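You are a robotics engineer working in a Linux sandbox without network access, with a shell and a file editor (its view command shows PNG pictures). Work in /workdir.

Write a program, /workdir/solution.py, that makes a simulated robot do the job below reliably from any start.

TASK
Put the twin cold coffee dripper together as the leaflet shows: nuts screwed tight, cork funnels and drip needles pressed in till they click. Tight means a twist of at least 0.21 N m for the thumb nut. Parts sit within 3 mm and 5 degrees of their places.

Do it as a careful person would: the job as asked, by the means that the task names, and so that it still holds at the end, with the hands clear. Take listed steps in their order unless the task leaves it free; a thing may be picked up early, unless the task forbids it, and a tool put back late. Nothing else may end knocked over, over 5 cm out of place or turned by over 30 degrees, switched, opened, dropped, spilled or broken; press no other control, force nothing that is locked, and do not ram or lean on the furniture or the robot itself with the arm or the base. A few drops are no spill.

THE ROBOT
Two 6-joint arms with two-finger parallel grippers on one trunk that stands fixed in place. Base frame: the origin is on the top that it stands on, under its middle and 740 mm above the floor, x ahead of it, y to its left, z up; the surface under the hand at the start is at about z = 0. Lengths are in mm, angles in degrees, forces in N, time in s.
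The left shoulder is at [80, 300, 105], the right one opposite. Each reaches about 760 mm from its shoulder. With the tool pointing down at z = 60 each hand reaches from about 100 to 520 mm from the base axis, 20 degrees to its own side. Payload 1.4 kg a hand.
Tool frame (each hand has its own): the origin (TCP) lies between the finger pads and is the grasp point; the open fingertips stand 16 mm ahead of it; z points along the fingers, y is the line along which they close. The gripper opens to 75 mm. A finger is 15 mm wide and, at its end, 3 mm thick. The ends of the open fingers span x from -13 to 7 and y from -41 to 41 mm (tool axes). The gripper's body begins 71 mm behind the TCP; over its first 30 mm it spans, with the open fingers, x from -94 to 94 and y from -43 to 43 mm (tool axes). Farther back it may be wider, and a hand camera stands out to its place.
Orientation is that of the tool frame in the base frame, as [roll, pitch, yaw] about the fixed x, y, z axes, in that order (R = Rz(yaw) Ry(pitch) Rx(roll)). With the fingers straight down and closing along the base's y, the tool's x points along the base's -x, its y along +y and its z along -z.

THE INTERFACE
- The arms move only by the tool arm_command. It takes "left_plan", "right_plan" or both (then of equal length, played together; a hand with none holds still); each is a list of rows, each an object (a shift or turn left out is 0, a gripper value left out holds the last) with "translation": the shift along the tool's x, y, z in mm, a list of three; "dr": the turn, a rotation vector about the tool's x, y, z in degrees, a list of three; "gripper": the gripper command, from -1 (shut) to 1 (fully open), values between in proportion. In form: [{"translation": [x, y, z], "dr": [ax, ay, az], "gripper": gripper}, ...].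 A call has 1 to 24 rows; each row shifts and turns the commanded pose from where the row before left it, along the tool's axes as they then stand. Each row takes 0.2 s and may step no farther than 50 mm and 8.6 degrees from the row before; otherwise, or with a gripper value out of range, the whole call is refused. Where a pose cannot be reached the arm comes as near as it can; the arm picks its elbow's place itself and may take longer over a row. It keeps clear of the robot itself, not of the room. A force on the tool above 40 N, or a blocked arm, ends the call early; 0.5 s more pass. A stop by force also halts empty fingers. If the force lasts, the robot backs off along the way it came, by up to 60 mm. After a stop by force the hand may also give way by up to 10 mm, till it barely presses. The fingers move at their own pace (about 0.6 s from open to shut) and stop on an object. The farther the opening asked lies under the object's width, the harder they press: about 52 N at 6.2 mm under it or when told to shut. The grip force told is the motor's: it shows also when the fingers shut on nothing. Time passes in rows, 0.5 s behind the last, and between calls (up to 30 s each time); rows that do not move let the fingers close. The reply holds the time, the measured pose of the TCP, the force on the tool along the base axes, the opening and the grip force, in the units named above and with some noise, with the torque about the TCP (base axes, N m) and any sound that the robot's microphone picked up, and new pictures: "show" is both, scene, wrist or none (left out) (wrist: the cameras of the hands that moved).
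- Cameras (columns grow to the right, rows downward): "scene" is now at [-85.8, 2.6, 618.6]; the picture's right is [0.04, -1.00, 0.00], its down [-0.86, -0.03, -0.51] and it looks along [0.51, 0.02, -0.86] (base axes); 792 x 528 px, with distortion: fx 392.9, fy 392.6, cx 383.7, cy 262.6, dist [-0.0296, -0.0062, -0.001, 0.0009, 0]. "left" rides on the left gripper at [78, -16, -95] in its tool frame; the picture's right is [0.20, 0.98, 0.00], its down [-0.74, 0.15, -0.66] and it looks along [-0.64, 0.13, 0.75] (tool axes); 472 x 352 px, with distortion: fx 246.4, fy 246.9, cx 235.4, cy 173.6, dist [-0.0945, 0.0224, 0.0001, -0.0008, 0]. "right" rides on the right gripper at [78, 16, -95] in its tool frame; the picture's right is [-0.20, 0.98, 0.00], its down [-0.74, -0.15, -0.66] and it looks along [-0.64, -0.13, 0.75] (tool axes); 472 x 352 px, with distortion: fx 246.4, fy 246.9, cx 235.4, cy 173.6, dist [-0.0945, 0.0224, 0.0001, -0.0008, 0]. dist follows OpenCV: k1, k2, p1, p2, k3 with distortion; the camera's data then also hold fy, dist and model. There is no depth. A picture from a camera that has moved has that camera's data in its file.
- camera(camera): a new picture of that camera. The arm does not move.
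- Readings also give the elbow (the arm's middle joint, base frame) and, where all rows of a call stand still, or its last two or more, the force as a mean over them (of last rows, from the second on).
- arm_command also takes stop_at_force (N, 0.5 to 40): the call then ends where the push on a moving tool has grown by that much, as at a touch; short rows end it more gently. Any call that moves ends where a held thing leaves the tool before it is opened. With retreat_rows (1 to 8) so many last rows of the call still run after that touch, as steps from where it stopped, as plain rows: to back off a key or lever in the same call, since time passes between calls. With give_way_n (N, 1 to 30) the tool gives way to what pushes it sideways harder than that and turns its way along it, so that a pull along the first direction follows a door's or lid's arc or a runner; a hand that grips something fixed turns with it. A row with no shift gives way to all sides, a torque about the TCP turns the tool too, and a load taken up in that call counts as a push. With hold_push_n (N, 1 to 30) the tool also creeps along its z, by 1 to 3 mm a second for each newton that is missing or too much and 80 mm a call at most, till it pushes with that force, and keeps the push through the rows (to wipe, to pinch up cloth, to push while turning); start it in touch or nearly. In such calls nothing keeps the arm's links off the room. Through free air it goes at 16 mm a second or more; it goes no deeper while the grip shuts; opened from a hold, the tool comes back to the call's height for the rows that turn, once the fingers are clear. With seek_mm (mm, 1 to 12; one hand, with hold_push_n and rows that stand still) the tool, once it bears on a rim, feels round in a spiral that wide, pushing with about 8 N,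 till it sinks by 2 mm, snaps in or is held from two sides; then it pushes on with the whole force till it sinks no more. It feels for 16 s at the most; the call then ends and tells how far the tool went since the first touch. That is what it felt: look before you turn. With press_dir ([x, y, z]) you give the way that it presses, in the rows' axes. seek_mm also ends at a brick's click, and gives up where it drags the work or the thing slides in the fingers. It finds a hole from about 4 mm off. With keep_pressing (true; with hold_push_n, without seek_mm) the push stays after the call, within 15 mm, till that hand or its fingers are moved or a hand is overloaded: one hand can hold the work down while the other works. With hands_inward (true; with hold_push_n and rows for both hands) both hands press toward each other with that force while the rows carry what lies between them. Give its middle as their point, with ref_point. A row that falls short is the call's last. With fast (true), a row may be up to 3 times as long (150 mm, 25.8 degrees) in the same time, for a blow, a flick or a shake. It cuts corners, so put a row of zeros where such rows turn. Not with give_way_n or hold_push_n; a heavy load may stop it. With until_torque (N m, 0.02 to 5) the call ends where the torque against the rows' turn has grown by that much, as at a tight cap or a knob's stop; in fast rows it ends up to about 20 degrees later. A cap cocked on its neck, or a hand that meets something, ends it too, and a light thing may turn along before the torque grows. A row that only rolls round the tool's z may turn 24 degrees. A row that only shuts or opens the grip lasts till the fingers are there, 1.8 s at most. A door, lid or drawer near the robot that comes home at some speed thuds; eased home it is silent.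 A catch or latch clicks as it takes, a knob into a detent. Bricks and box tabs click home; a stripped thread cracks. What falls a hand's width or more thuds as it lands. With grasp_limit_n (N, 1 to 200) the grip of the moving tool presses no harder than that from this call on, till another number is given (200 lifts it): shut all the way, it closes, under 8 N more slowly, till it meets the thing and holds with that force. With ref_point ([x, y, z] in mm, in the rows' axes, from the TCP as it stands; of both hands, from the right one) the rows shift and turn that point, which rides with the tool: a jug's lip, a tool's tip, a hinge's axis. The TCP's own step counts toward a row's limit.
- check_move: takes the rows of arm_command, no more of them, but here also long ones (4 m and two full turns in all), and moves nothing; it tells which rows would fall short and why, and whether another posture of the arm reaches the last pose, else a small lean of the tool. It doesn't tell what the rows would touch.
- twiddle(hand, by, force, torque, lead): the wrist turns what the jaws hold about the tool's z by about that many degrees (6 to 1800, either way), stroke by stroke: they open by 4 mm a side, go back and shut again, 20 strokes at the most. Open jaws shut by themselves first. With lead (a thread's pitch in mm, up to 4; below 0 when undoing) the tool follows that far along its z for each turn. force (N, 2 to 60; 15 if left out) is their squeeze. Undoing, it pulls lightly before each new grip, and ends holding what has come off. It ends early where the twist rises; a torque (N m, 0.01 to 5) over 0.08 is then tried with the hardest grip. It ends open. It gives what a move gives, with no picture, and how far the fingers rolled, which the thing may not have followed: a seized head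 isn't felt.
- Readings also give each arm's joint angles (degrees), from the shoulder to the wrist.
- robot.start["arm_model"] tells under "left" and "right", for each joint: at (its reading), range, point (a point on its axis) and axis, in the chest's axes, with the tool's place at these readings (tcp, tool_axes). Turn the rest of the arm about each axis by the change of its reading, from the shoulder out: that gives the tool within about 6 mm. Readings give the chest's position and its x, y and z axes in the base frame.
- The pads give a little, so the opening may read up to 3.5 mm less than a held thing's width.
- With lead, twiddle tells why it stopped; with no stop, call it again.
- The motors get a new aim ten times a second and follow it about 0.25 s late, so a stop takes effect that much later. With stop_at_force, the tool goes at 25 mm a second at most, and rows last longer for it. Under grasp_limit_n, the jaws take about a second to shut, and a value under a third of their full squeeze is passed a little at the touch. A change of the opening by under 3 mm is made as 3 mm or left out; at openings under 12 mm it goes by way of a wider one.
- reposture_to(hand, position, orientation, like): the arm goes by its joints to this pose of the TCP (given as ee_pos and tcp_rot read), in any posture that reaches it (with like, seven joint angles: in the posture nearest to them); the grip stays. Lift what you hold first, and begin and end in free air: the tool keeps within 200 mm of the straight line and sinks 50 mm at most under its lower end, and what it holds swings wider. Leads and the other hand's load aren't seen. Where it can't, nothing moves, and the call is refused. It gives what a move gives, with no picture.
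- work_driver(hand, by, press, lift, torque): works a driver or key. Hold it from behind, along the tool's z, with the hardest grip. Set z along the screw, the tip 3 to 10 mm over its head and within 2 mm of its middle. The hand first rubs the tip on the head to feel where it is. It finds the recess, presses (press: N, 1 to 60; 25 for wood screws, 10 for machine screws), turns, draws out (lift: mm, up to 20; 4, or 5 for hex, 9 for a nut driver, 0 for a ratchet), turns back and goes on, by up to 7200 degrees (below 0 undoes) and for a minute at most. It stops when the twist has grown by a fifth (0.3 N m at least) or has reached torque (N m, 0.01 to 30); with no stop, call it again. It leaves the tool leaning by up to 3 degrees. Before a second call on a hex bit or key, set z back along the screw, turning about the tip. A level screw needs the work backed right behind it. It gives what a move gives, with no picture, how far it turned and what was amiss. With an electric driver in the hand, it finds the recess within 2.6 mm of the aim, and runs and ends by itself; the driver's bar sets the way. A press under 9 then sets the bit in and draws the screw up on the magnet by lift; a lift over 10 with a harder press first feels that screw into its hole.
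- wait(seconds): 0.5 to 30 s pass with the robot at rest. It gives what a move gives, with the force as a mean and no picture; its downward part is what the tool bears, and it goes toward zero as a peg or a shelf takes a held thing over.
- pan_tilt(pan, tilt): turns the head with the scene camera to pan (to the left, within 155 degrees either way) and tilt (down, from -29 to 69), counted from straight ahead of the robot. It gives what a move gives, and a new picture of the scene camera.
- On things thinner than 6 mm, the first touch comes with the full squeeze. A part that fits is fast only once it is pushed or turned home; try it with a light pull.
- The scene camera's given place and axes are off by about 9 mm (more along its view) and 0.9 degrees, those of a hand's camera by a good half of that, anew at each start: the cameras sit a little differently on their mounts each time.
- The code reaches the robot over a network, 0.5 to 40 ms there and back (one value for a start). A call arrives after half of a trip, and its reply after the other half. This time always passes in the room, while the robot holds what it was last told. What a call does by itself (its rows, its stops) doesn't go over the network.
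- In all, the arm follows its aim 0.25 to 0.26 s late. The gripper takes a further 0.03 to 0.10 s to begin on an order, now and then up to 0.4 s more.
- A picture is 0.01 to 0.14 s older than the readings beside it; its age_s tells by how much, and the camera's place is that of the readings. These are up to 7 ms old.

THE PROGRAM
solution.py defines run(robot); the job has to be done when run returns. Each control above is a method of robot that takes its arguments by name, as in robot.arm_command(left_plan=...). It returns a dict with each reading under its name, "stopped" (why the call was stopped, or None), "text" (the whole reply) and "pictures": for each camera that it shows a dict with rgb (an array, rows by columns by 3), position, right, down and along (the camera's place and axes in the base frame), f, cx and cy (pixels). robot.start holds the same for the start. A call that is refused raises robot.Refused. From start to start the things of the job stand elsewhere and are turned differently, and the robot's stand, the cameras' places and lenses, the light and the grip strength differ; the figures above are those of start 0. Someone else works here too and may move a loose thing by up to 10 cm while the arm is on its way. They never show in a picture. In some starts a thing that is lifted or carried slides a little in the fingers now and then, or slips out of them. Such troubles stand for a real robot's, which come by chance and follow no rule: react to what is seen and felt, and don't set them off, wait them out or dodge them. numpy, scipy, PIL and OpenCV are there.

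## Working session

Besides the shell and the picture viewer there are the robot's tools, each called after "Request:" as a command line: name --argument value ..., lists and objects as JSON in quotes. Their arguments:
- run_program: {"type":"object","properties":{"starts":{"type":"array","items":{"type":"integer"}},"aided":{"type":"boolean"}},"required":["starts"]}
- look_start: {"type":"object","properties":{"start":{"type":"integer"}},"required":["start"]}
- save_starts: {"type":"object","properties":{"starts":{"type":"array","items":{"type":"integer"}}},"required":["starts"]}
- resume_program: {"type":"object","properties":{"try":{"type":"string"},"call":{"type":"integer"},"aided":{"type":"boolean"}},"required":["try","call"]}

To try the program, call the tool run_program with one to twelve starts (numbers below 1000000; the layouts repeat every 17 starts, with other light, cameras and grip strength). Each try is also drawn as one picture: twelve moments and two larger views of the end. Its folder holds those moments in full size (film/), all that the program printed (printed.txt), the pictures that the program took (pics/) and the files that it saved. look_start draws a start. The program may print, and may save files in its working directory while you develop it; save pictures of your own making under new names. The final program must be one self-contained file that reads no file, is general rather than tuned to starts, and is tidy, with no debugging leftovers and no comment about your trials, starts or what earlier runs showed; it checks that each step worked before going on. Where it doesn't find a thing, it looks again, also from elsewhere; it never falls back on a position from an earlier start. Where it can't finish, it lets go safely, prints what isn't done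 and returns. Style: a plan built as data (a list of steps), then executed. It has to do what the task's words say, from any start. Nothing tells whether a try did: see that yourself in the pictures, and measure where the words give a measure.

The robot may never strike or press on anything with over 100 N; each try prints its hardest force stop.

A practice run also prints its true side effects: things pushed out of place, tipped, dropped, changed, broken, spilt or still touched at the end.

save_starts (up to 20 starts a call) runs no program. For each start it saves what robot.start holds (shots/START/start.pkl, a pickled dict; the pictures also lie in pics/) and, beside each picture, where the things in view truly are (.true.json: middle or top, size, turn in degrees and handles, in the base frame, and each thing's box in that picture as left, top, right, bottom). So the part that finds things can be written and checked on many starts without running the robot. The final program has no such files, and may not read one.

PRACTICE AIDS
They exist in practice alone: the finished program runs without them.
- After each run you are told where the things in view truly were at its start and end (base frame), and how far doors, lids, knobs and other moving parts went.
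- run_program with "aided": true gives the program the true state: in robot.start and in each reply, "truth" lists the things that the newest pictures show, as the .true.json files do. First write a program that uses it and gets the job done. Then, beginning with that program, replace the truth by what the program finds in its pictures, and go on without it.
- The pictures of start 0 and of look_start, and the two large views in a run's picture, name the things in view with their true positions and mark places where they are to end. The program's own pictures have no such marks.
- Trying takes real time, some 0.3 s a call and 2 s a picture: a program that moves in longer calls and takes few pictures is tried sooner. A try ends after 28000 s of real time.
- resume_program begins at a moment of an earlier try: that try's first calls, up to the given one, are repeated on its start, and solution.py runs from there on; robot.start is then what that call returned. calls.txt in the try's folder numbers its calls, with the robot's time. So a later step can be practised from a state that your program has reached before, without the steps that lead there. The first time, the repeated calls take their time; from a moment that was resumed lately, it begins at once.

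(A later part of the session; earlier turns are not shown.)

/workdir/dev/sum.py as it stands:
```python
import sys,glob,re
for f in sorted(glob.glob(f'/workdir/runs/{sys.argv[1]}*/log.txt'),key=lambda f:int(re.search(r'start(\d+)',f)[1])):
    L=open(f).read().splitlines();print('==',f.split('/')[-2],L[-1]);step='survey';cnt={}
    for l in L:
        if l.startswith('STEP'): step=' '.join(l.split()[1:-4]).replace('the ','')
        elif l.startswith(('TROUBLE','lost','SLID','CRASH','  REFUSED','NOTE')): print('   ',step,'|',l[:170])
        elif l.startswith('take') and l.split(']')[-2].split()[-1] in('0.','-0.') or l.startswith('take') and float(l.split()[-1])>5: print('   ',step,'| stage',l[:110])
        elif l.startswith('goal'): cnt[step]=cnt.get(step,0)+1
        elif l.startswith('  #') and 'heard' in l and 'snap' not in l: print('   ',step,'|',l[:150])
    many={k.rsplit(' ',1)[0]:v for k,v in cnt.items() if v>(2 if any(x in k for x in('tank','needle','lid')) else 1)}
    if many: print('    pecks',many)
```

```bash
cd /workdir; wc -l src/*; python3 dev/sum.py 047 | cut -c1-260 | head -150
```

```text
   142 src/a_geometry.py
   172 src/b_shapes.py
   265 src/c_vision.py
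   398 src/d_arm.py
   193 src/e_finding.py
   275 src/f_survey.py
   149 src/g_grasping.py
   102 src/h_plan.py
   184 src/i_workplace.py
   512 src/j_job.py
    13 src/z_main.py
  2405 total
== 047_start17 END sim 1327.4 real 2073 cpu 93 rss 333
    fit right nut state_247.pkl | stage take nut [312.85 232.92   0.  ] left 42.17 10.0 -30.0 to [200. 200.   0.] 0.0
    fit right nut state_247.pkl | TROUBLE fit the right nut the right hand has come down on something
    fit left filter state_366.pkl | TROUBLE fit the left filter the left hand has come down on something
    fit left filter state_372.pkl | TROUBLE fit the left filter the left hand has come down on something
    fit left filter state_378.pkl | TROUBLE fit the left filter the left hand has come down on something
    fit right tank state_463.pkl | TROUBLE fit the right tank the right hand has come down on something
    fit right tank state_472.pkl | TROUBLE fit the right tank the right hand has come down on something
    fit left needle state_497.pkl | TROUBLE fit the left needle the left hand has come down on something
    fit left needle state_506.pkl | TROUBLE fit the left needle the left hand has come down on something
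    fit left needle state_512.pkl | TROUBLE fit the left needle the left hand has come down on something
    fit left needle state_518.pkl | TROUBLE fit the left needle the left hand has come down on something
    fit left needle state_524.pkl | TROUBLE fit the left needle the left hand has come down on something
    fit right needle state_565.pkl | TROUBLE fit the right needle the left hand has come down on something
    fit right needle state_574.pkl | TROUBLE fit the right needle the left hand has come down on something
    fit right needle state_580.pkl | TROUBLE fit the right needle the left hand has come down on something
    press right needle state_605.pkl |   #616 arm_command left t=1231.8 real=3.3 rows=4 F=[-0.3, 0.8, 0.1] w=33.7 {'heard': 'thud', 'stops so far': 1}
    fit right lid state_635.pkl | TROUBLE fit the right lid neither hand's camera gets a view of the lid
    pecks {'fit shelf': 4, 'fit left tank': 7, 'fit left needle': 3}
== 047_start18 END sim 597.3 real 761 cpu 135 rss 339
    fit right flask state_37.pkl | lost nut [203.39 307.16   0.  ]
    fit right cork state_103.pkl | lost cork [ 623.09 -221.06   -0.  ]
    fit right cork state_103.pkl | lost cork [ 621.69 -220.58   -0.  ]
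    fit right cork state_103.pkl | lost cork [ 623.62 -222.16    0.  ]
    fit right cork state_103.pkl | lost cork [ 622.76 -221.77   -0.  ]
    fit right cork state_103.pkl | lost cork [ 621.77 -220.76   -0.  ]
    fit right cork state_103.pkl | TROUBLE fit the right cork there is no free way for the arm
    fit right cork state_128.pkl | lost cork [ 623.32 -219.55    0.  ]
    fit right cork state_128.pkl | TROUBLE fit the right cork the fingers did not close on the cork
    fit right cork state_142.pkl | lost cork [ 624.7  -208.05    0.  ]
    fit right cork state_142.pkl | TROUBLE fit the right cork the right arm was stopped in row 3 (right hand): the force on the tool passed its limit at 40 N (the readings are from after the stop); the com
    fit right cork state_150.pkl | lost cork [ 625.21 -208.4     0.  ]
    fit right cork state_150.pkl | lost cork [ 624.96 -208.2     0.  ]
    fit right cork state_150.pkl | lost cork [ 623.81 -206.08    0.  ]
    fit right cork state_150.pkl | lost cork [ 624.57 -208.08    0.  ]
    fit right cork state_150.pkl | lost cork [ 624.37 -207.89   -0.  ]
    fit right cork state_150.pkl | stage take cork [ 624.06 -207.23   -0.  ] right 41.65 30.0 -20.0 to [140. -80.   0.] 0.0
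    fit right cork state_150.pkl | TROUBLE fit the right cork the right hand has come down on something
    fit right cork state_178.pkl | TROUBLE fit the right cork there is no free way for the arm
    fit right cork state_180.pkl | TROUBLE fit the right cork there is no free way for the arm
    fit right cork state_182.pkl | TROUBLE fit the right cork there is no free way for the arm
    fit right cork state_184.pkl | TROUBLE fit the right cork there is no free way for the arm
    pecks {'fit right flask': 3}
== 047_start19 END sim 381.3 real 470 cpu 84 rss 356
    fit right flask state_62.pkl | TROUBLE fit the right flask no flask is to be found
== 047_start20 END sim 487.3 real 685 cpu 111 rss 332
    fit right cork state_83.pkl | TROUBLE fit the right cork the left hand has come down on something
    fit left leg state_117.pkl | lost leg [363.85 379.23   8.  ]
    fit left leg state_117.pkl | TROUBLE fit the left leg the leg is not in its place
    fit left leg state_137.pkl | TROUBLE fit the left leg neither hand can get at the leg
    fit left leg state_159.pkl | TROUBLE fit the left leg neither hand can get at the leg
    fit left leg state_161.pkl | TROUBLE fit the left leg neither hand can get at the leg
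    fit left leg state_163.pkl | TROUBLE fit the left leg neither hand can get at the leg
    fit left leg state_165.pkl | TROUBLE fit the left leg neither hand can get at the leg
    fit left leg state_167.pkl | TROUBLE fit the left leg neither hand can get at the leg
    fit left leg state_169.pkl | TROUBLE fit the left leg neither hand can get at the leg
== 047_start21 END sim 1259.9 real 1854 cpu 88 rss 334
    fit shelf state_177.pkl | SLID [ 0.1  -2.05  0.39] 163.14
    fit shelf state_177.pkl | TROUBLE fit the shelf the shelf has slid in the fingers
    fit shelf state_199.pkl | SLID [-0.07 -0.37 -0.37] 54.84
    fit shelf state_199.pkl | TROUBLE fit the shelf the shelf has slid in the fingers
    fit left nut state_237.pkl | lost nut [150.74 142.73   0.  ]
    fit left nut state_237.pkl | TROUBLE fit the left nut the right hand has come down on something
    fit right nut state_318.pkl | stage take nut [ 59.08 171.     0.  ] left 38.95 20.0 -80.0 to [240. 240.   0.] 0.0
    fit right nut state_318.pkl | TROUBLE fit the right nut the right arm fell short
    fit right nut state_327.pkl | stage take nut [ 58.68 169.5    0.  ] left 40.26 20.0 -80.0 to [240. 240.   0.] 0.0
    fit right nut state_327.pkl | TROUBLE fit the right nut the right hand has come down on something
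    fit right filter state_479.pkl | TROUBLE fit the right filter the right hand has come down on something
    fit right filter state_488.pkl | TROUBLE fit the right filter the right hand has come down on something
    fit right filter state_494.pkl | TROUBLE fit the right filter the right hand has come down on something
    fit right tank state_550.pkl | TROUBLE fit the right tank the left hand has come down on something
    fit right tank state_559.pkl | TROUBLE fit the right tank the left hand has come down on something
    fit right tank state_565.pkl | TROUBLE fit the right tank the left hand has come down on something
    fit right tank state_571.pkl | TROUBLE fit the right tank the left hand has come down on something
    fit right tank state_577.pkl | TROUBLE fit the right tank the left hand has come down on something
    fit right tank state_583.pkl | TROUBLE fit the right tank the left hand has come down on something
    fit right tank state_589.pkl | TROUBLE fit the right tank the left hand has come down on something
    fit right tank state_595.pkl | TROUBLE fit the right tank the left hand has come down on something
    pecks {'fit right flask': 2, 'fit right leg': 5, 'fit left tank': 5}
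== 047_start22 END sim 909.2 real 1203 cpu 146 rss 356
    fit left leg state_135.pkl | lost leg [372.11 395.33   8.  ]
    fit left leg state_135.pkl | TROUBLE fit the left leg the leg is not in its place
    fit left leg state_154.pkl | stage take leg [371.4  395.06   8.14] left 41.88 10.0 0.8 to [140. 600.   0.] 0.0
    fit right leg state_189.pkl | lost leg [373.26 165.34   8.  ]
    fit right leg state_189.pkl | TROUBLE fit the right leg the leg is not in its place
    fit right leg state_208.pkl | stage take leg [377.72 158.94   7.78] left 41.66 12.0 0.55 to [140. 600.   0.] 0.0
    fit right leg state_208.pkl | lost leg [373.26 165.34   8.  ]
    fit right leg state_208.pkl | TROUBLE fit the right leg the leg is not in its place
    fit right leg state_259.pkl | stage take leg [372.92 164.37  12.98] left 41.66 13.0 0.17 to [140. 600.   0.] 0.0
    fit right leg state_259.pkl | SLID [  3.63  -1.2  -30.84] 28.18
    fit right leg state_259.pkl | lost leg [373.26 165.34   8.  ]
    fit right leg state_259.pkl | TROUBLE fit the right leg the leg is not in its place
    fit right leg state_305.pkl | TROUBLE fit the right leg no leg is to be found
    pecks {'fit right cork': 4, 'fit right leg': 2}
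== 047_start23 END sim 796.9 real 1085 cpu 161 rss 356
    fit left flask state_20.pkl | SLID [ -1.56  -0.96 -13.15] 44.1
    fit left flask state_20.pkl | TROUBLE fit the left flask the flask has slid in the fingers
    fit right flask state_52.pkl | TROUBLE fit the right flask the right hand has come down on something
    fit right flask state_58.pkl | TROUBLE fit the right flask the right arm was stopped in row 8 (right hand): the held thing left the tool; the commanded pose is now the measured one
    fit right flask state_58.pkl | lost flask [273.15 114.16  83.28]
    fit right flask state_66.pkl | TROUBLE fit the right flask the right hand has come down on something
    fit right flask state_73.pkl | TROUBLE fit the right flask the right hand has come down on something
    fit right flask state_79.pkl | TROUBLE fit the right flask the right hand has come down on something
    fit left cork state_104.pkl | lost cork [145.12 122.     0.  ]
    fit left leg state_166.pkl | lost leg [ 371.55 -112.46    8.  ]
    fit left leg state_166.pkl | TROUBLE fit the left leg the leg is not in its place
    fit left leg state_186.pkl | SLID [-14.92  -0.49   1.63] 18.64
    fit left leg state_186.pkl | TROUBLE fit the left leg the leg has slid in the fingers
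    fit left leg state_242.pkl | lost leg [339.29 -19.63   0.  ]
    fit left leg state_242.pkl | TROUBLE fit the left leg no leg is to be found
== 047_start24 END sim 671.9 real 916 cpu 158 rss 348
    fit right flask state_38.pkl | lost flask [ 309.78 -142.29    0.  ]
    fit right leg state_165.pkl | lost leg [370.26  52.47   8.  ]
    fit right leg state_165.pkl | TROUBLE fit the right leg the leg is not in its place
    fit right leg state_193.pkl | TROUBLE fit the right leg no leg is to be found
    pecks {'fit left cork': 3, 'fit left leg': 5, 'fit right leg': 2}
== 047_start25 END sim 1359.3 real 2117 cpu 95 rss 332
    fit right filter state_357.pkl | lost filter [ 620.47 -209.67    0.  ]
    fit right tank state_410.pkl | TROUBLE fit the right tank the tank does not go in
    fit left lid state_576.pkl | TROUBLE fit the left lid the left hand has come down on something
    fit right lid state_600.pkl | TROUBLE fit the right lid the left hand has come down on something
    fit right lid state_606.pkl | TROUBLE fit the right lid the left hand has come down on something
    fit right lid state_613.pkl | TROUBLE fit the right lid the left hand has come down on something
    fit right lid state_619.pkl | TROUBLE fit the right lid the left hand has come down on something
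    fit right lid state_626.pkl | TROUBLE fit the right lid the left hand has come down on something
    fit right lid state_633.pkl | TROUBLE fit the right lid the left hand has come down on something
    fit right lid state_640.pkl | TROUBLE fit the right lid the left hand has come down on something
    fit right lid state_647.pkl | TROUBLE fit the right lid the left hand has come down on something
    pecks {'fit right tank': 5}
== 047_start26 END sim 1167.5 real 1884 cpu 89 rss 334
    fit left filter state_308.pkl | TROUBLE fit the left filter the left hand has come down on something
    fit left tank state_347.pkl | TROUBLE fit the left tank the left hand has come down on something
    fit left tank state_353.pkl | TROUBLE fit the left tank the left hand has come down on something
    fit right tank state_401.pkl | TROUBLE fit the right tank the tank does not go in
    pecks {'fit left tank': 7, 'fit right tank': 7}
```

```bash
cd /workdir; wc -c src/*; cat src/j_job.py
```

```text
  5696 src/a_geometry.py
  7712 src/b_shapes.py
 14999 src/c_vision.py
 20303 src/d_arm.py
 10511 src/e_finding.py
 14269 src/f_survey.py
  7614 src/g_grasping.py
  5309 src/h_plan.py
  9593 src/i_workplace.py
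 26959 src/j_job.py
   333 src/z_main.py
123298 total


# ---------------------------------------------------------------------------
# Handling the parts
# ---------------------------------------------------------------------------
HOVER = 10.0  # height over a rim from which the hand looks before it goes in
PRESSING_FORCES = (19, 19, 19, 22, 22, 26, 26, 30)  # N, one after the other
PRELOAD = 12.0  # N with which a press begins
THREAD_TURNS, THREAD_PITCH = 6.0, 1.0
TIGHT_TWIST = 0.30  # N m; safely over what is asked, and under that at which the fingers slip
LEAST_TWIST = 0.25  # as the mean of many readings, where the fingers do slip


def spiral(count):
    """Offsets along and across the camera's view that cover ever more ground around the middle."""
    return [np.sqrt(k) * np.array([1.4 * np.cos(2.4 * k), 0.8 * np.sin(2.4 * k), 0]) for k in range(count)]


def looks_seated(off):
    """Whether a part that seems to be off its place by a shift and a turn may still be in it; it cannot be too low."""
    return norm(off[:2]) < 5 and off[2] < 3.5 and norm(off[3:5]) < 6


class Job(Workplace):
    """The steps of the plan."""

    def __init__(self, robot):
        super().__init__(robot)
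        self.way_out = []  # postures that lead back up from where the hand has gone down
        self.turned = {}  # degrees by which each nut has been screwed down
        self.fastened = set()  # the parts that have clicked or are tight

    # -- places ---------------------------------------------------------------

    def seat_pose(self, step):
        return self.world.seat(*step.key)

    def beside(self, step):
        return [thing for (kind, place), thing in self.world.fitted.items() if kind in SEATS[step.kind].beside and place * step.place >= 0]

    def seat_berth(self, step):
        seat, world = SEATS[step.kind], self.world
        assembly = [world.base, *world.fitted.values()]
        obstacles = [thing for thing in world.things if thing.kind != step.kind or thing in assembly]
        return Berth(step.kind, HOLDS[step.kind], raised(self.seat_pose(step), seat.stop), seat.rims[0] + HOVER - seat.stop,
                     obstacles, world.clutter, self.beside(step), assembly)

    def sources(self, kind):
        """Berths of the parts that are still to be fitted; of one alone, if that is astray."""
        world, berths = self.world, []
        loose = [thing for thing in world.of_kind(kind) if thing not in world.fitted.values()]
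        for thing in [thing for thing in loose if world.astray(thing)][:1] or loose:
            hold = HOLDS[kind] if thing.upright else HOLDS.get(f"lying {kind}", HOLDS[kind])
            surface = apply(thing.pose, thing.shape.surface)
            touching = [other for other in world.things if other is not thing and other.distance(surface).min() < 3]
            lift = max(hold.lift, (SEATS[kind].rims[0] + HOVER) * world.on_base(thing))
            berths.append(Berth(kind, hold, thing.pose, lift, world.things, world.clutter, [thing] + touching))
        return berths

    def free_spots(self, kind, hold, lying=False):
        """Berths where a part can be left on the bare table, the roomiest first; the shelf goes back on its rest."""
        world = self.world
        obstacles = [thing for thing in world.things if thing is not self.arm.load]
        if lying:
            stances = [resting(kind, tilt, yaw) for tilt in FALLEN_TILTS.get(kind, ())[:1] for yaw in range(0, 360, 45)]
        else:
            stances = [turn(Z, yaw_of(world.base.pose) + yaw) for yaw in {"leg": (0, 90), "needle": (), "shelf": ()}.get(kind, (0,))]
            for rest in world.of_kind("shelf rest") if kind == "shelf" else ():
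                yield Berth(kind, hold, raised(rest.pose, rest.shape.height), hold.lift, obstacles, world.clutter, [rest], [rest])
        places = np.array([(x, y, 0) for x in range(140, 500, 20) for y in range(-600, 601, 20)], float)
        room = np.min([thing.distance(places + 10 * UP) for thing in obstacles + ROBOT_BODY + [world.clutter]], 0)
        room[~world.near_base(places, 380)] = 0
        while room.max() > 50:
            place = places[room.argmax()]
            room[norm(places - place, axis=1) < 50] = 0
            for stance in stances:
                yield Berth(kind, hold, shift(*place) @ stance, hold.lift, obstacles, world.clutter, mates=[])

    # -- going down to a berth and back up --------------------------------------

    def descend(self, way):
        """From the top of a way up to where it becomes straight, and a picture from there."""
        self.way_out = way
        return self.arm.view(self.arm.follow(way[:-SLANT_STEPS - 2:-1], rest=2, show="wrist"))

    def leave(self):
        """Back up to the height for travelling, and a picture from there."""
        arm, way = self.arm, self.way_out
        self.way_out = []
        nearest = norm(arm.tool(way)[:, :3, 3] - arm.tool()[:3, 3], axis=1).argmin()
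        return arm.view(arm.follow(way[min(nearest + 1, len(way) - 1):] + arm.bias, rest=2, show="wrist"))

    def steer(self, poses, **options):
        """Move the load through nearby poses."""
        return self.arm.glide(self.holding(np.array(poses)), **options)

    def holding(self, poses):
        arm = self.arm
        return arm.eased(poses @ inv(arm.grip), arm.hold.cant, arm.grip[:3, 3])

    def height_over(self, goal):
        return self.arm.load.foot[2] - goal[2, 3]

    # -- taking -----------------------------------------------------------------

    def fetch(self, step):
        """Take up a part in such a way that it can be brought to its place."""
        for attempt in range(10):
            if not self.world.searched or not self.sources(step.kind):
                self.search()
            sources, seat = self.sources(step.kind), self.seat_berth(step)
            if not sources:
                raise DeadEnd(f"no {step.kind} is to be found")
            carry = self.next_carry(sources, seat)
            if self.take(carry, look_around=attempt < 3):
                if carry.target is seat:
                    return
                self.set_down(carry.target)
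        raise Trouble(f"the {step.kind} is not where it seemed to be")

    def next_carry(self, sources, seat):
        """The way to bring a part to its seat or, if it lies awkwardly, to a handier spot first."""
        kind, hold, thing = seat.kind, sources[0].hold, sources[0].close[0]
        direct = Carry(NO_MERIT) if self.world.astray(thing) and kind != "needle" else best_carry(sources, seat, self.arms)
        if direct.merit > GOOD_MERIT:
            return direct
        options = [replace(direct, merit=direct.merit + 15)] if direct.arm else []
        for lying in (False,) if thing.upright else (False, True):
            for spot in self.free_spots(kind, hold, lying):
                carry = best_carry(sources, spot, self.arms, staging=True)
                if carry.arm:
                    erecting = lying and kind != "needle"
                    goal = replace(spot, pose=standing(*spot.pose[:2, 3])) if erecting else seat
                    onward = best_carry([spot.as_source()], goal, self.arms, staging=erecting)
                    if onward.arm:
                        options.append(replace(carry, merit=min(carry.merit, onward.merit - 10) - 25 * lying))
                if any(option.merit > GOOD_MERIT + 15 - 2 * len(options) - 25 * lying for option in options):
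                    return max(options, key=lambda option: option.merit)
        if not options:
            raise Trouble(f"neither hand can get at the {kind}")
        return max(options, key=lambda option: option.merit)

    def take(self, carry, look_around):
        """Take up a part; tells whether things were as expected, and it did."""
        self.use(carry.arm)
        arm, world, source = self.arm, self.world, carry.source
        thing, hold = source.close[0], source.hold
        DEV("take", thing.kind, thing.foot, arm.name, carry.merit, 180 - tilt_of(carry.grasp), heading_of(thing.pose @ carry.grasp), "to", carry.target.pose[:3, 3], tilt_of(carry.target.pose))
        views = [self.go_and_look(source.way_up(arm, carry.grasp)[-1], hold.opening)]
        near = [other for other in world.things if other.kind in LOOSE_KINDS and other not in world.fitted.values()
                and other is not thing and look_around and norm(other.foot - thing.foot) < 200 and views[0].steepness(other.foot) > 0.5]
        as_known = world.review(views[0], [thing] + near)
        DEV("view", "approach", views[0], [thing] + near, world.things)
        if as_known:
            views.append(self.descend(replace(source, pose=thing.pose).way_up(arm, carry.grasp)))
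            as_known = world.review(views[1], [thing])
            if not as_known:
                DEV("view", "look", views[1], [thing], world.things)
                views.append(self.leave())
        if not as_known:
            world.find_missing(views[-1])
            if thing not in world.things:
                arm.shunned.append(views[0].reading)
            return False
        pose = pinpoint(views, thing, world.things)
        DEV("view", "look", views[1], [Thing(thing.kind, pose)], [other for other in world.things if other is not thing])
        DEV("truth", arm, Thing(thing.kind, pose))
        self.way_out = replace(source, pose=pose).way_up(arm, carry.grasp)
        tool = pose @ carry.grasp
        heights = np.linspace(source.lift, 1, int(source.lift / 10) + 2)[1:]
        arm.glide(arm.eased(np.array([raised(tool, height) for height in heights]), hold.cant, hold.pads))
        arm.settle(tool)
        self.close_on(source)
        slip = difference(inv(arm.tool()) @ pose, inv(carry.grasp), hold.pads)
        arm.load, arm.hold, arm.grip = thing, hold, nudge(slip * [1, 0, 1, 0, 1, 0], hold.pads) @ inv(carry.grasp)
        DEV("gripped", arm.opening, slip)
        if thing.kind == "shelf" and not world.of_kind("shelf rest"):
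            world.things.append(Thing("shelf rest", thing.pose @ shift(z=-FIXTURES["shelf"][0])))
        self.check_load(self.leave(), carry.target)
        return True

    def check_load(self, view, target):
        """Make sure that the part is still between the fingers, and that it has not slid on its way to a seat."""
        arm, thing = self.arm, self.arm.load
        if abs(arm.opening - arm.hold.width) > 5:
            raise Trouble(f"the {thing.kind} has left the fingers")
        others = [other for other in self.world.things if other is not thing]
        slid, proof = find_slide(view, thing, arm.tool() @ shift(*arm.hold.pads), opaque(others))
        DEV("truth", arm, thing)
        DEV("view", "inhand", view, [slid if proof > arm.hold.proof else thing], others)
        if proof > arm.hold.proof:
            DEV("SLID", slid.foot - thing.foot, proof)
            thing.pose, arm.grip = slid.pose, inv(arm.tool()) @ slid.pose
            if self.world.base in target.mates and thing.kind != "needle":
                raise Trouble(f"the {thing.kind} has slid in the fingers")

    # -- putting ----------------------------------------------------------------

    def bring(self, berth):
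        """Carry the load to just above a berth. Returns its turn there, and a picture."""
        arm = self.arm
        merit, grasp = berth.best(arm, inv(arm.grip))
        DEV("bring", merit, heading_of(berth.pose @ grasp))
        if merit < NO_MERIT:
            raise Trouble(f"the {berth.kind} cannot be brought there as it is held")
        spin = grasp @ arm.grip
        self.check_load(self.go_and_look(berth.way_up(arm, grasp)[-1]), berth)
        view = self.descend(berth.way_up(arm, spin @ inv(arm.grip)))
        self.check_load(view, berth)
        return spin, view

    def set_down(self, spot):
        """Lower the load on a free spot till it comes no further, and leave it there."""
        goal = spot.pose @ self.bring(spot)[0]
        self.poise(raised(goal, 12), 2.0)
        for depth in range(-5, -36, -6):
            if not self.lower(goal, depth, depth + 3.5, 0):
                break
        self.let_go(shift(*(self.arm.load.foot - goal[:3, 3])[:2]) @ goal)
        self.leave()

    def put_aside(self, stances=(False, True)):
        """Set the load down on the best of the free spots, if there is any; lying only if it has to be."""
        arm = self.arm
        for lying in stances:
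            spots = list(self.free_spots(arm.load.kind, arm.hold, lying))
            merits = [spot.best(arm, inv(arm.grip))[0] - 0.02 * norm(spot.pose[:3, 3] - arm.load.foot) for spot in spots]
            if max(merits, default=NO_MERIT) > NO_MERIT:
                return self.set_down(spots[np.argmax(merits)])

    def let_go(self, pose):
        thing, self.arm.load = self.arm.load, None
        thing.pose = pose
        self.release(self.arm.hold.opening)

    def release(self, opening):
        """Take the strain off the arm, then open the fingers."""
        self.arm.follow([self.arm.joints], rest=0)
        self.arm.follow([self.arm.aim], opening=opening, rest=3)

    def poise(self, pose, tolerance=0.9):
        """Bring the load to rest at a pose, always coming from above so that the joints' friction acts alike."""
        arm = self.arm
        for _ in range(5):
            self.steer([raised(pose, height) for height in (5.5, 5.5, 2.5, 0)])
            error = arm.load.foot - pose[:3, 3]
            good = norm(error[:2]) < tolerance and abs(error[2]) < 3.5
            DEV("poise", error)
            if norm(error) > 20:
                raise Trouble(f"the {arm.load.kind} has met something")
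            arm.learn_bias(self.holding(pose), 0.3 if good else 0.7)
            if good:
                return

    def lower(self, goal, end, enough, shove):
        """Lower the load to a height over a pose, with a push if it sticks; tells whether it came down far enough."""
        arm, start = self.arm, self.height_over(goal)
        if start > end + 2:
            self.steer([raised(goal, height) for height in np.linspace(start, end, int((start - end) / 4) + 2)[1:]])
        if shove and self.height_over(goal) > enough:
            DEV("shove", shove, self.height_over(goal))
            joints = arm.joints_for(self.holding(raised(goal, end + 2)))
            arm.follow([joints + arm.bias + shove * arm.give(joints, arm.grip[:3, 3])], rest=0)
        DEV("lower", difference(arm.load.pose, goal, arm.load.foot), end, enough)
        return self.height_over(goal) < enough

    def pass_rim(self, goal, rim, end, shove):
        """Try to bring the load past a rim and on down to a height; tells whether it went in."""
        self.poise(raised(goal, rim + 5))
        if rim - end > 6:
            if not self.lower(goal, rim - 6, rim - 3.5, shove):
                return False
            goal = shift(*(self.arm.load.foot - goal[:3, 3]) * [0.5, 0.5, 0]) @ goal
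        return self.lower(goal, end - 2, end + 3, shove)

    def rise(self, goal, height):
        """Bring the load back up to a height over a pose, and take a picture from there."""
        heights = np.linspace(self.height_over(goal), height, int(abs(height - self.height_over(goal)) / 8) + 2)
        return self.arm.view(self.steer([raised(goal, height) for height in heights], rest=1, show="wrist"))

    def fit(self, step):
        """Put a part in its place."""
        seat = SEATS[step.kind]
        if step.key in self.world.fitted:
            return
        if not self.arm.load:
            self.fetch(step)
        arm, thing, berth = self.arm, self.arm.load, self.seat_berth(step)
        spin, view = self.bring(berth)
        arm.clicked = False
        for rim, end in zip(seat.rims, [rim + HOVER for rim in seat.rims[1:]] + [seat.stop]):
            for offset in spiral(seat.pecks):
                goal = Sighting(self.world, view, step).seat() @ spin
                DEV("goal", offset, difference(goal, self.seat_pose(step) @ spin, goal[:3, 3]))
                goal = shift(*apply(turn(Z, heading_of(arm.tool())), offset + [seat.lead, 0, 0])) @ goal
                if self.pass_rim(goal, rim, end, seat.shove):
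                    break
                view = self.rise(goal, rim + HOVER)
                self.check_load(view, berth)
            else:
                raise Trouble(f"the {step.kind} does not go in")
            if end > seat.stop:
                view = arm.view()
                self.check_load(view, berth)
        self.world.fitted[step.key] = thing
        self.turned[thing] = 0.0
        if arm.clicked:
            self.fastened.add(thing)
        self.let_go(raised(self.seat_pose(step), seat.rest * (not arm.clicked)) @ spin)
        if not self.seems_seated(self.leave(), step):
            self.inspect(step)

    def seems_seated(self, view, step):
        """Whether one picture leaves no doubt that a part sits in its place."""
        world = self.world
        thing = world.fitted.pop(step.key)
        sighting = Sighting(world, view, step)
        world.fitted[step.key] = thing
        expected = sighting.seat() @ inv(self.seat_pose(step)) @ thing.pose
        view, others = view.suited_to(thing.kind), [seen for other, seen in sighting.copies.items() if other is not thing]
        seated, astray = Thing(thing.kind, expected), Thing(thing.kind, expected)
        align([view], [seated], others, expected, [1.5, 1.5, 1.5, 1, 1, 0], search=True)
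        off = align([view], [astray], others, expected, [3, 3, 6, 4, 4, 0], search=True)
        match, rival = view.bears_out(seated, others), view.bears_out(astray, others)
        DEV("VERIFY", str(step), off, match, rival)
        DEV("view", "verify", view, [astray], others)
        DEV("truth", self.arm, thing)
        return match > 0.5 * sure(thing.kind) and (rival < 1.15 * match + 0.03 or looks_seated(off))

    def inspect(self, step):
        """Make sure from two sides that a part sits in its place; if it does not, it counts as a loose part again."""
        world, thing = self.world, self.world.fitted[step.key]
        seen = self.examine(thing)
        if seen:
            off = difference(seen.pose, thing.pose, thing.middle)
            DEV("INSPECT", off)
            if looks_seated(off):
                return
        del world.fitted[step.key]
        self.fastened.discard(thing)
        if seen is None:
            world.lose(thing)
            raise Trouble(f"the {thing.kind} is not in its place")
        thing.pose = seen.pose
        raise Trouble(f"the {thing.kind} sits askew")

    # -- fastening --------------------------------------------------------------

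    def fastening_berth(self, step, force=0.0):
        world, thing = self.world, self.world.fitted[step.key]
        return Berth(step.kind, HOLDS[SEATS[step.kind].handle or step.kind], standing(*thing.foot, yaw_of(world.base.pose)), 18,
                     world.things, world.clutter, [thing] + self.beside(step), force=force)

    def approach(self, step, berth, arm, grasp):
        """Bring the hand down to a part that is in its place; returns its berth as the camera sees it."""
        self.use(arm)
        way = berth.way_up(arm, grasp)
        self.go(way[-1], berth.hold.opening)
        seen = Sighting(self.world, self.descend(way), step).seat()
        berth = replace(berth, pose=seen @ inv(self.seat_pose(step)) @ berth.pose)
        self.way_out = berth.way_up(arm, grasp)
        arm.glide([raised(berth.pose, height) @ grasp for height in (10, 5, 1)])
        arm.settle(berth.pose @ grasp)
        return berth

    def close_on(self, berth):
        arm = self.arm
        arm.follow([arm.aim], opening=0, rest=4)
        if abs(arm.opening - berth.hold.width) > 4:
            arm.shunned.append(arm.joints)
            raise Trouble(f"the fingers did not close on the {berth.kind}")

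    def press(self, step):
        """Press a part in till it clicks."""
        self.fit(step)
        thing = self.world.fitted[step.key]
        if thing in self.fastened:
            return
        berth = self.fastening_berth(step, PRESSING_FORCES[3])
        hold, carry = berth.hold, best_carry([berth], berth, self.arms)
        if carry.arm is None:
            raise Trouble(f"neither hand can press the {step.kind}")
        self.approach(step, berth, carry.arm, carry.grasp)
        if hold.width < hold.opening:
            self.close_on(berth)
        arm, start = self.arm, self.arm.joints
        with suppress(Trouble):  # under this strain the arm may count as blocked; the click alone tells
            self.bear_down(hold.pads)
        if arm.clicked:
            self.fastened.add(thing)
            thing.pose = self.seat_pose(step)
        arm.resync(arm.joints_for(blend(arm.tool(start), arm.tool(), 0.5)))
        self.release(hold.opening)
        self.leave()
        if thing not in self.fastened:
            arm.shunned.append(start)
            raise Trouble(f"the {step.kind} did not click")

    def bear_down(self, point):
        """Press straight down with a point of the tool, ever harder, till something clicks."""
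        arm, start = self.arm, self.arm.joints
        give, arm.clicked = arm.give(start, point), False
        arm.follow([start + share * PRELOAD * give for share in (0.5, 0.5, 1)], rest=0)
        way, spin = (give @ arm.jacobian(start, point)).reshape(2, 3) @ link_poses(arm.aim, arm.side)[-1][:3, :3]
        for force in PRESSING_FORCES:
            if not arm.clicked:
                arm.command([{"dr": (0.7 * spin).tolist()}] * 3, hold_push_n=force, press_dir=(way / norm(way)).tolist())
                DEV("press", force, apply(arm.tool(), point) - apply(arm.tool(start), point))

    def best_stroke(self, berth):
        """The arm and the grasp for the longest clockwise stroke about a nut, and its length."""
        turns, options = np.arange(350, -1, -10.0), []
        for rank, arm in enumerate(self.arms):
            for lean in HOLDS["nut"].leans:
                grasps = turn(Z, turns) @ HOLDS["nut"].grasp(lean)
                merits = berth.merits(arm, grasps)
                for steps in range(4, 15):
                    worst = np.min([np.roll(merits, -k) for k in range(steps + 1)], 0)
                    options.append((4 * steps + worst.max() - 6 * rank - 0.3 * abs(lean - 22), arm, grasps[worst.argmax()], 10.0 * steps))
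        merit, arm, grasp, stroke = max(options, key=lambda option: option[0])
        if merit < NO_MERIT:
            raise Trouble("neither hand can turn the nut")
        DEV("stroke", arm.name, merit, 180 - tilt_of(grasp), heading_of(grasp), stroke)
        return arm, grasp, stroke

    def tighten(self, step):
        """Screw a nut down stroke by stroke, till the wrist feels that it is tight."""
        self.fit(step)
        nut, hold, berth = self.world.fitted[step.key], HOLDS["nut"], self.fastening_berth(step)
        if nut in self.fastened:
            return
        arm, grasp, stroke = self.best_stroke(berth)
        berth = self.approach(step, berth, arm, grasp)
        seat = raised(berth.pose, -self.nut_height(nut))

        def swing(start, end, pace, opening, pause, rest):
            """Set the fingers, wait so many rows for them, and turn the hand about the nut."""
            angles = np.linspace(start, end, int(np.ceil(abs(end - start) / pace)) + 1)[1:]
            aims = arm.joints_for(raised(seat, self.nut_height(nut) - 0.5) @ turn(Z, -angles) @ grasp) + arm.bias
            arm.send([arm.aim] * pause + [*aims] + [aims[-1]] * rest, {0: opening}, fast=True)

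        idle, twists, angle = [0.055], [0.0], 0.0  # idle: the twists that the joints' friction alone shows
        limit = max(self.turned[nut], 360 * THREAD_TURNS) + 400
        while nut not in self.fastened and self.turned[nut] < limit:
            if angle > stroke - 5:
                swing(angle, 0, 23, hold.opening - 6, 2, 1)
                angle = 0.0
            free = 360 * THREAD_TURNS - 120 - self.turned[nut]
            by = min(stroke - angle, free if free > 24 else 24 if twists[-1] < 0.07 else 9 if twists[-1] < 0.18 else 5)
            swing(angle, angle + by, 17, 0, 0 if angle else 3, 2)
            angle, self.turned[nut] = angle + by, self.turned[nut] + by
            nut.pose = raised(self.seat_pose(step), self.nut_height(nut))
            if abs(arm.opening - hold.width) > 4:
                raise Trouble("the fingers lost the nut")
            if free > 24:
                idle.append(arm.twist)
            twists.append(arm.twist - np.median(idle))
            DEV("twist", self.turned[nut], twists[-1], arm.aim - arm.joints, arm.reply[f"{arm.name}_moment"], arm.opening)
            if twists[-1] > TIGHT_TWIST or np.mean(twists[-8:]) > LEAST_TWIST:
                self.fastened.add(nut)
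        self.way_out = replace(berth, pose=seat).way_up(arm, turn(Z, -angle) @ grasp)
        arm.follow([arm.aim], opening=hold.opening, rest=3)
        self.leave()
        if nut not in self.fastened:
            raise Trouble("the nut does not get tight")

    def nut_height(self, nut):
        return THREAD_PITCH * max(0.0, THREAD_TURNS - self.turned[nut] / 360)

    # -- when things go wrong -----------------------------------------------------

    def recover(self):
        """Relax the arm and bring it up into free air, with whatever it still holds."""
        arm = self.arm
        arm.resync()
        if arm.load and abs(arm.opening - arm.hold.width) > 5:
            self.world.lose(arm.load)
            arm.load = None
        if not arm.load:
            arm.follow([arm.aim], opening=min(FULL_OPENING, max(arm.opening + 16, 34)), rest=3)
        if len(self.way_out):
            self.leave()

    def start_afresh(self, step):
        """After trouble, set down what is held so as to take it anew, or see whether the step's part is still in its place."""
        self.recover()
        if self.arm.load:
            self.put_aside(stances=(False,) if self.seat_berth(step).best(self.arm, inv(self.arm.grip))[0] > NO_MERIT else (False, True))
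        elif step.key in self.world.fitted:
            with suppress(Trouble):
                self.inspect(step)

    def attempt(self, step, tries=8):
        for number in range(1, tries + 1):
            try:
                if number > 1:
                    self.start_afresh(step)
                DEV("step", self, step)
                return getattr(self, step.action)(step)
            except Exception as trouble:
                DEV("TROUBLE", str(step), trouble, *[] if isinstance(trouble, Trouble) else ["CRASH", traceback.format_exc()])
                if number == tries or isinstance(trouble, DeadEnd):
                    raise

    def withdraw(self):
        """Put down what is still in the hand, and get the hands clear."""
        for _ in range(3):
            with suppress(Trouble):
                self.recover()
                if self.arm.load:
                    self.put_aside()
                return self.park()
```

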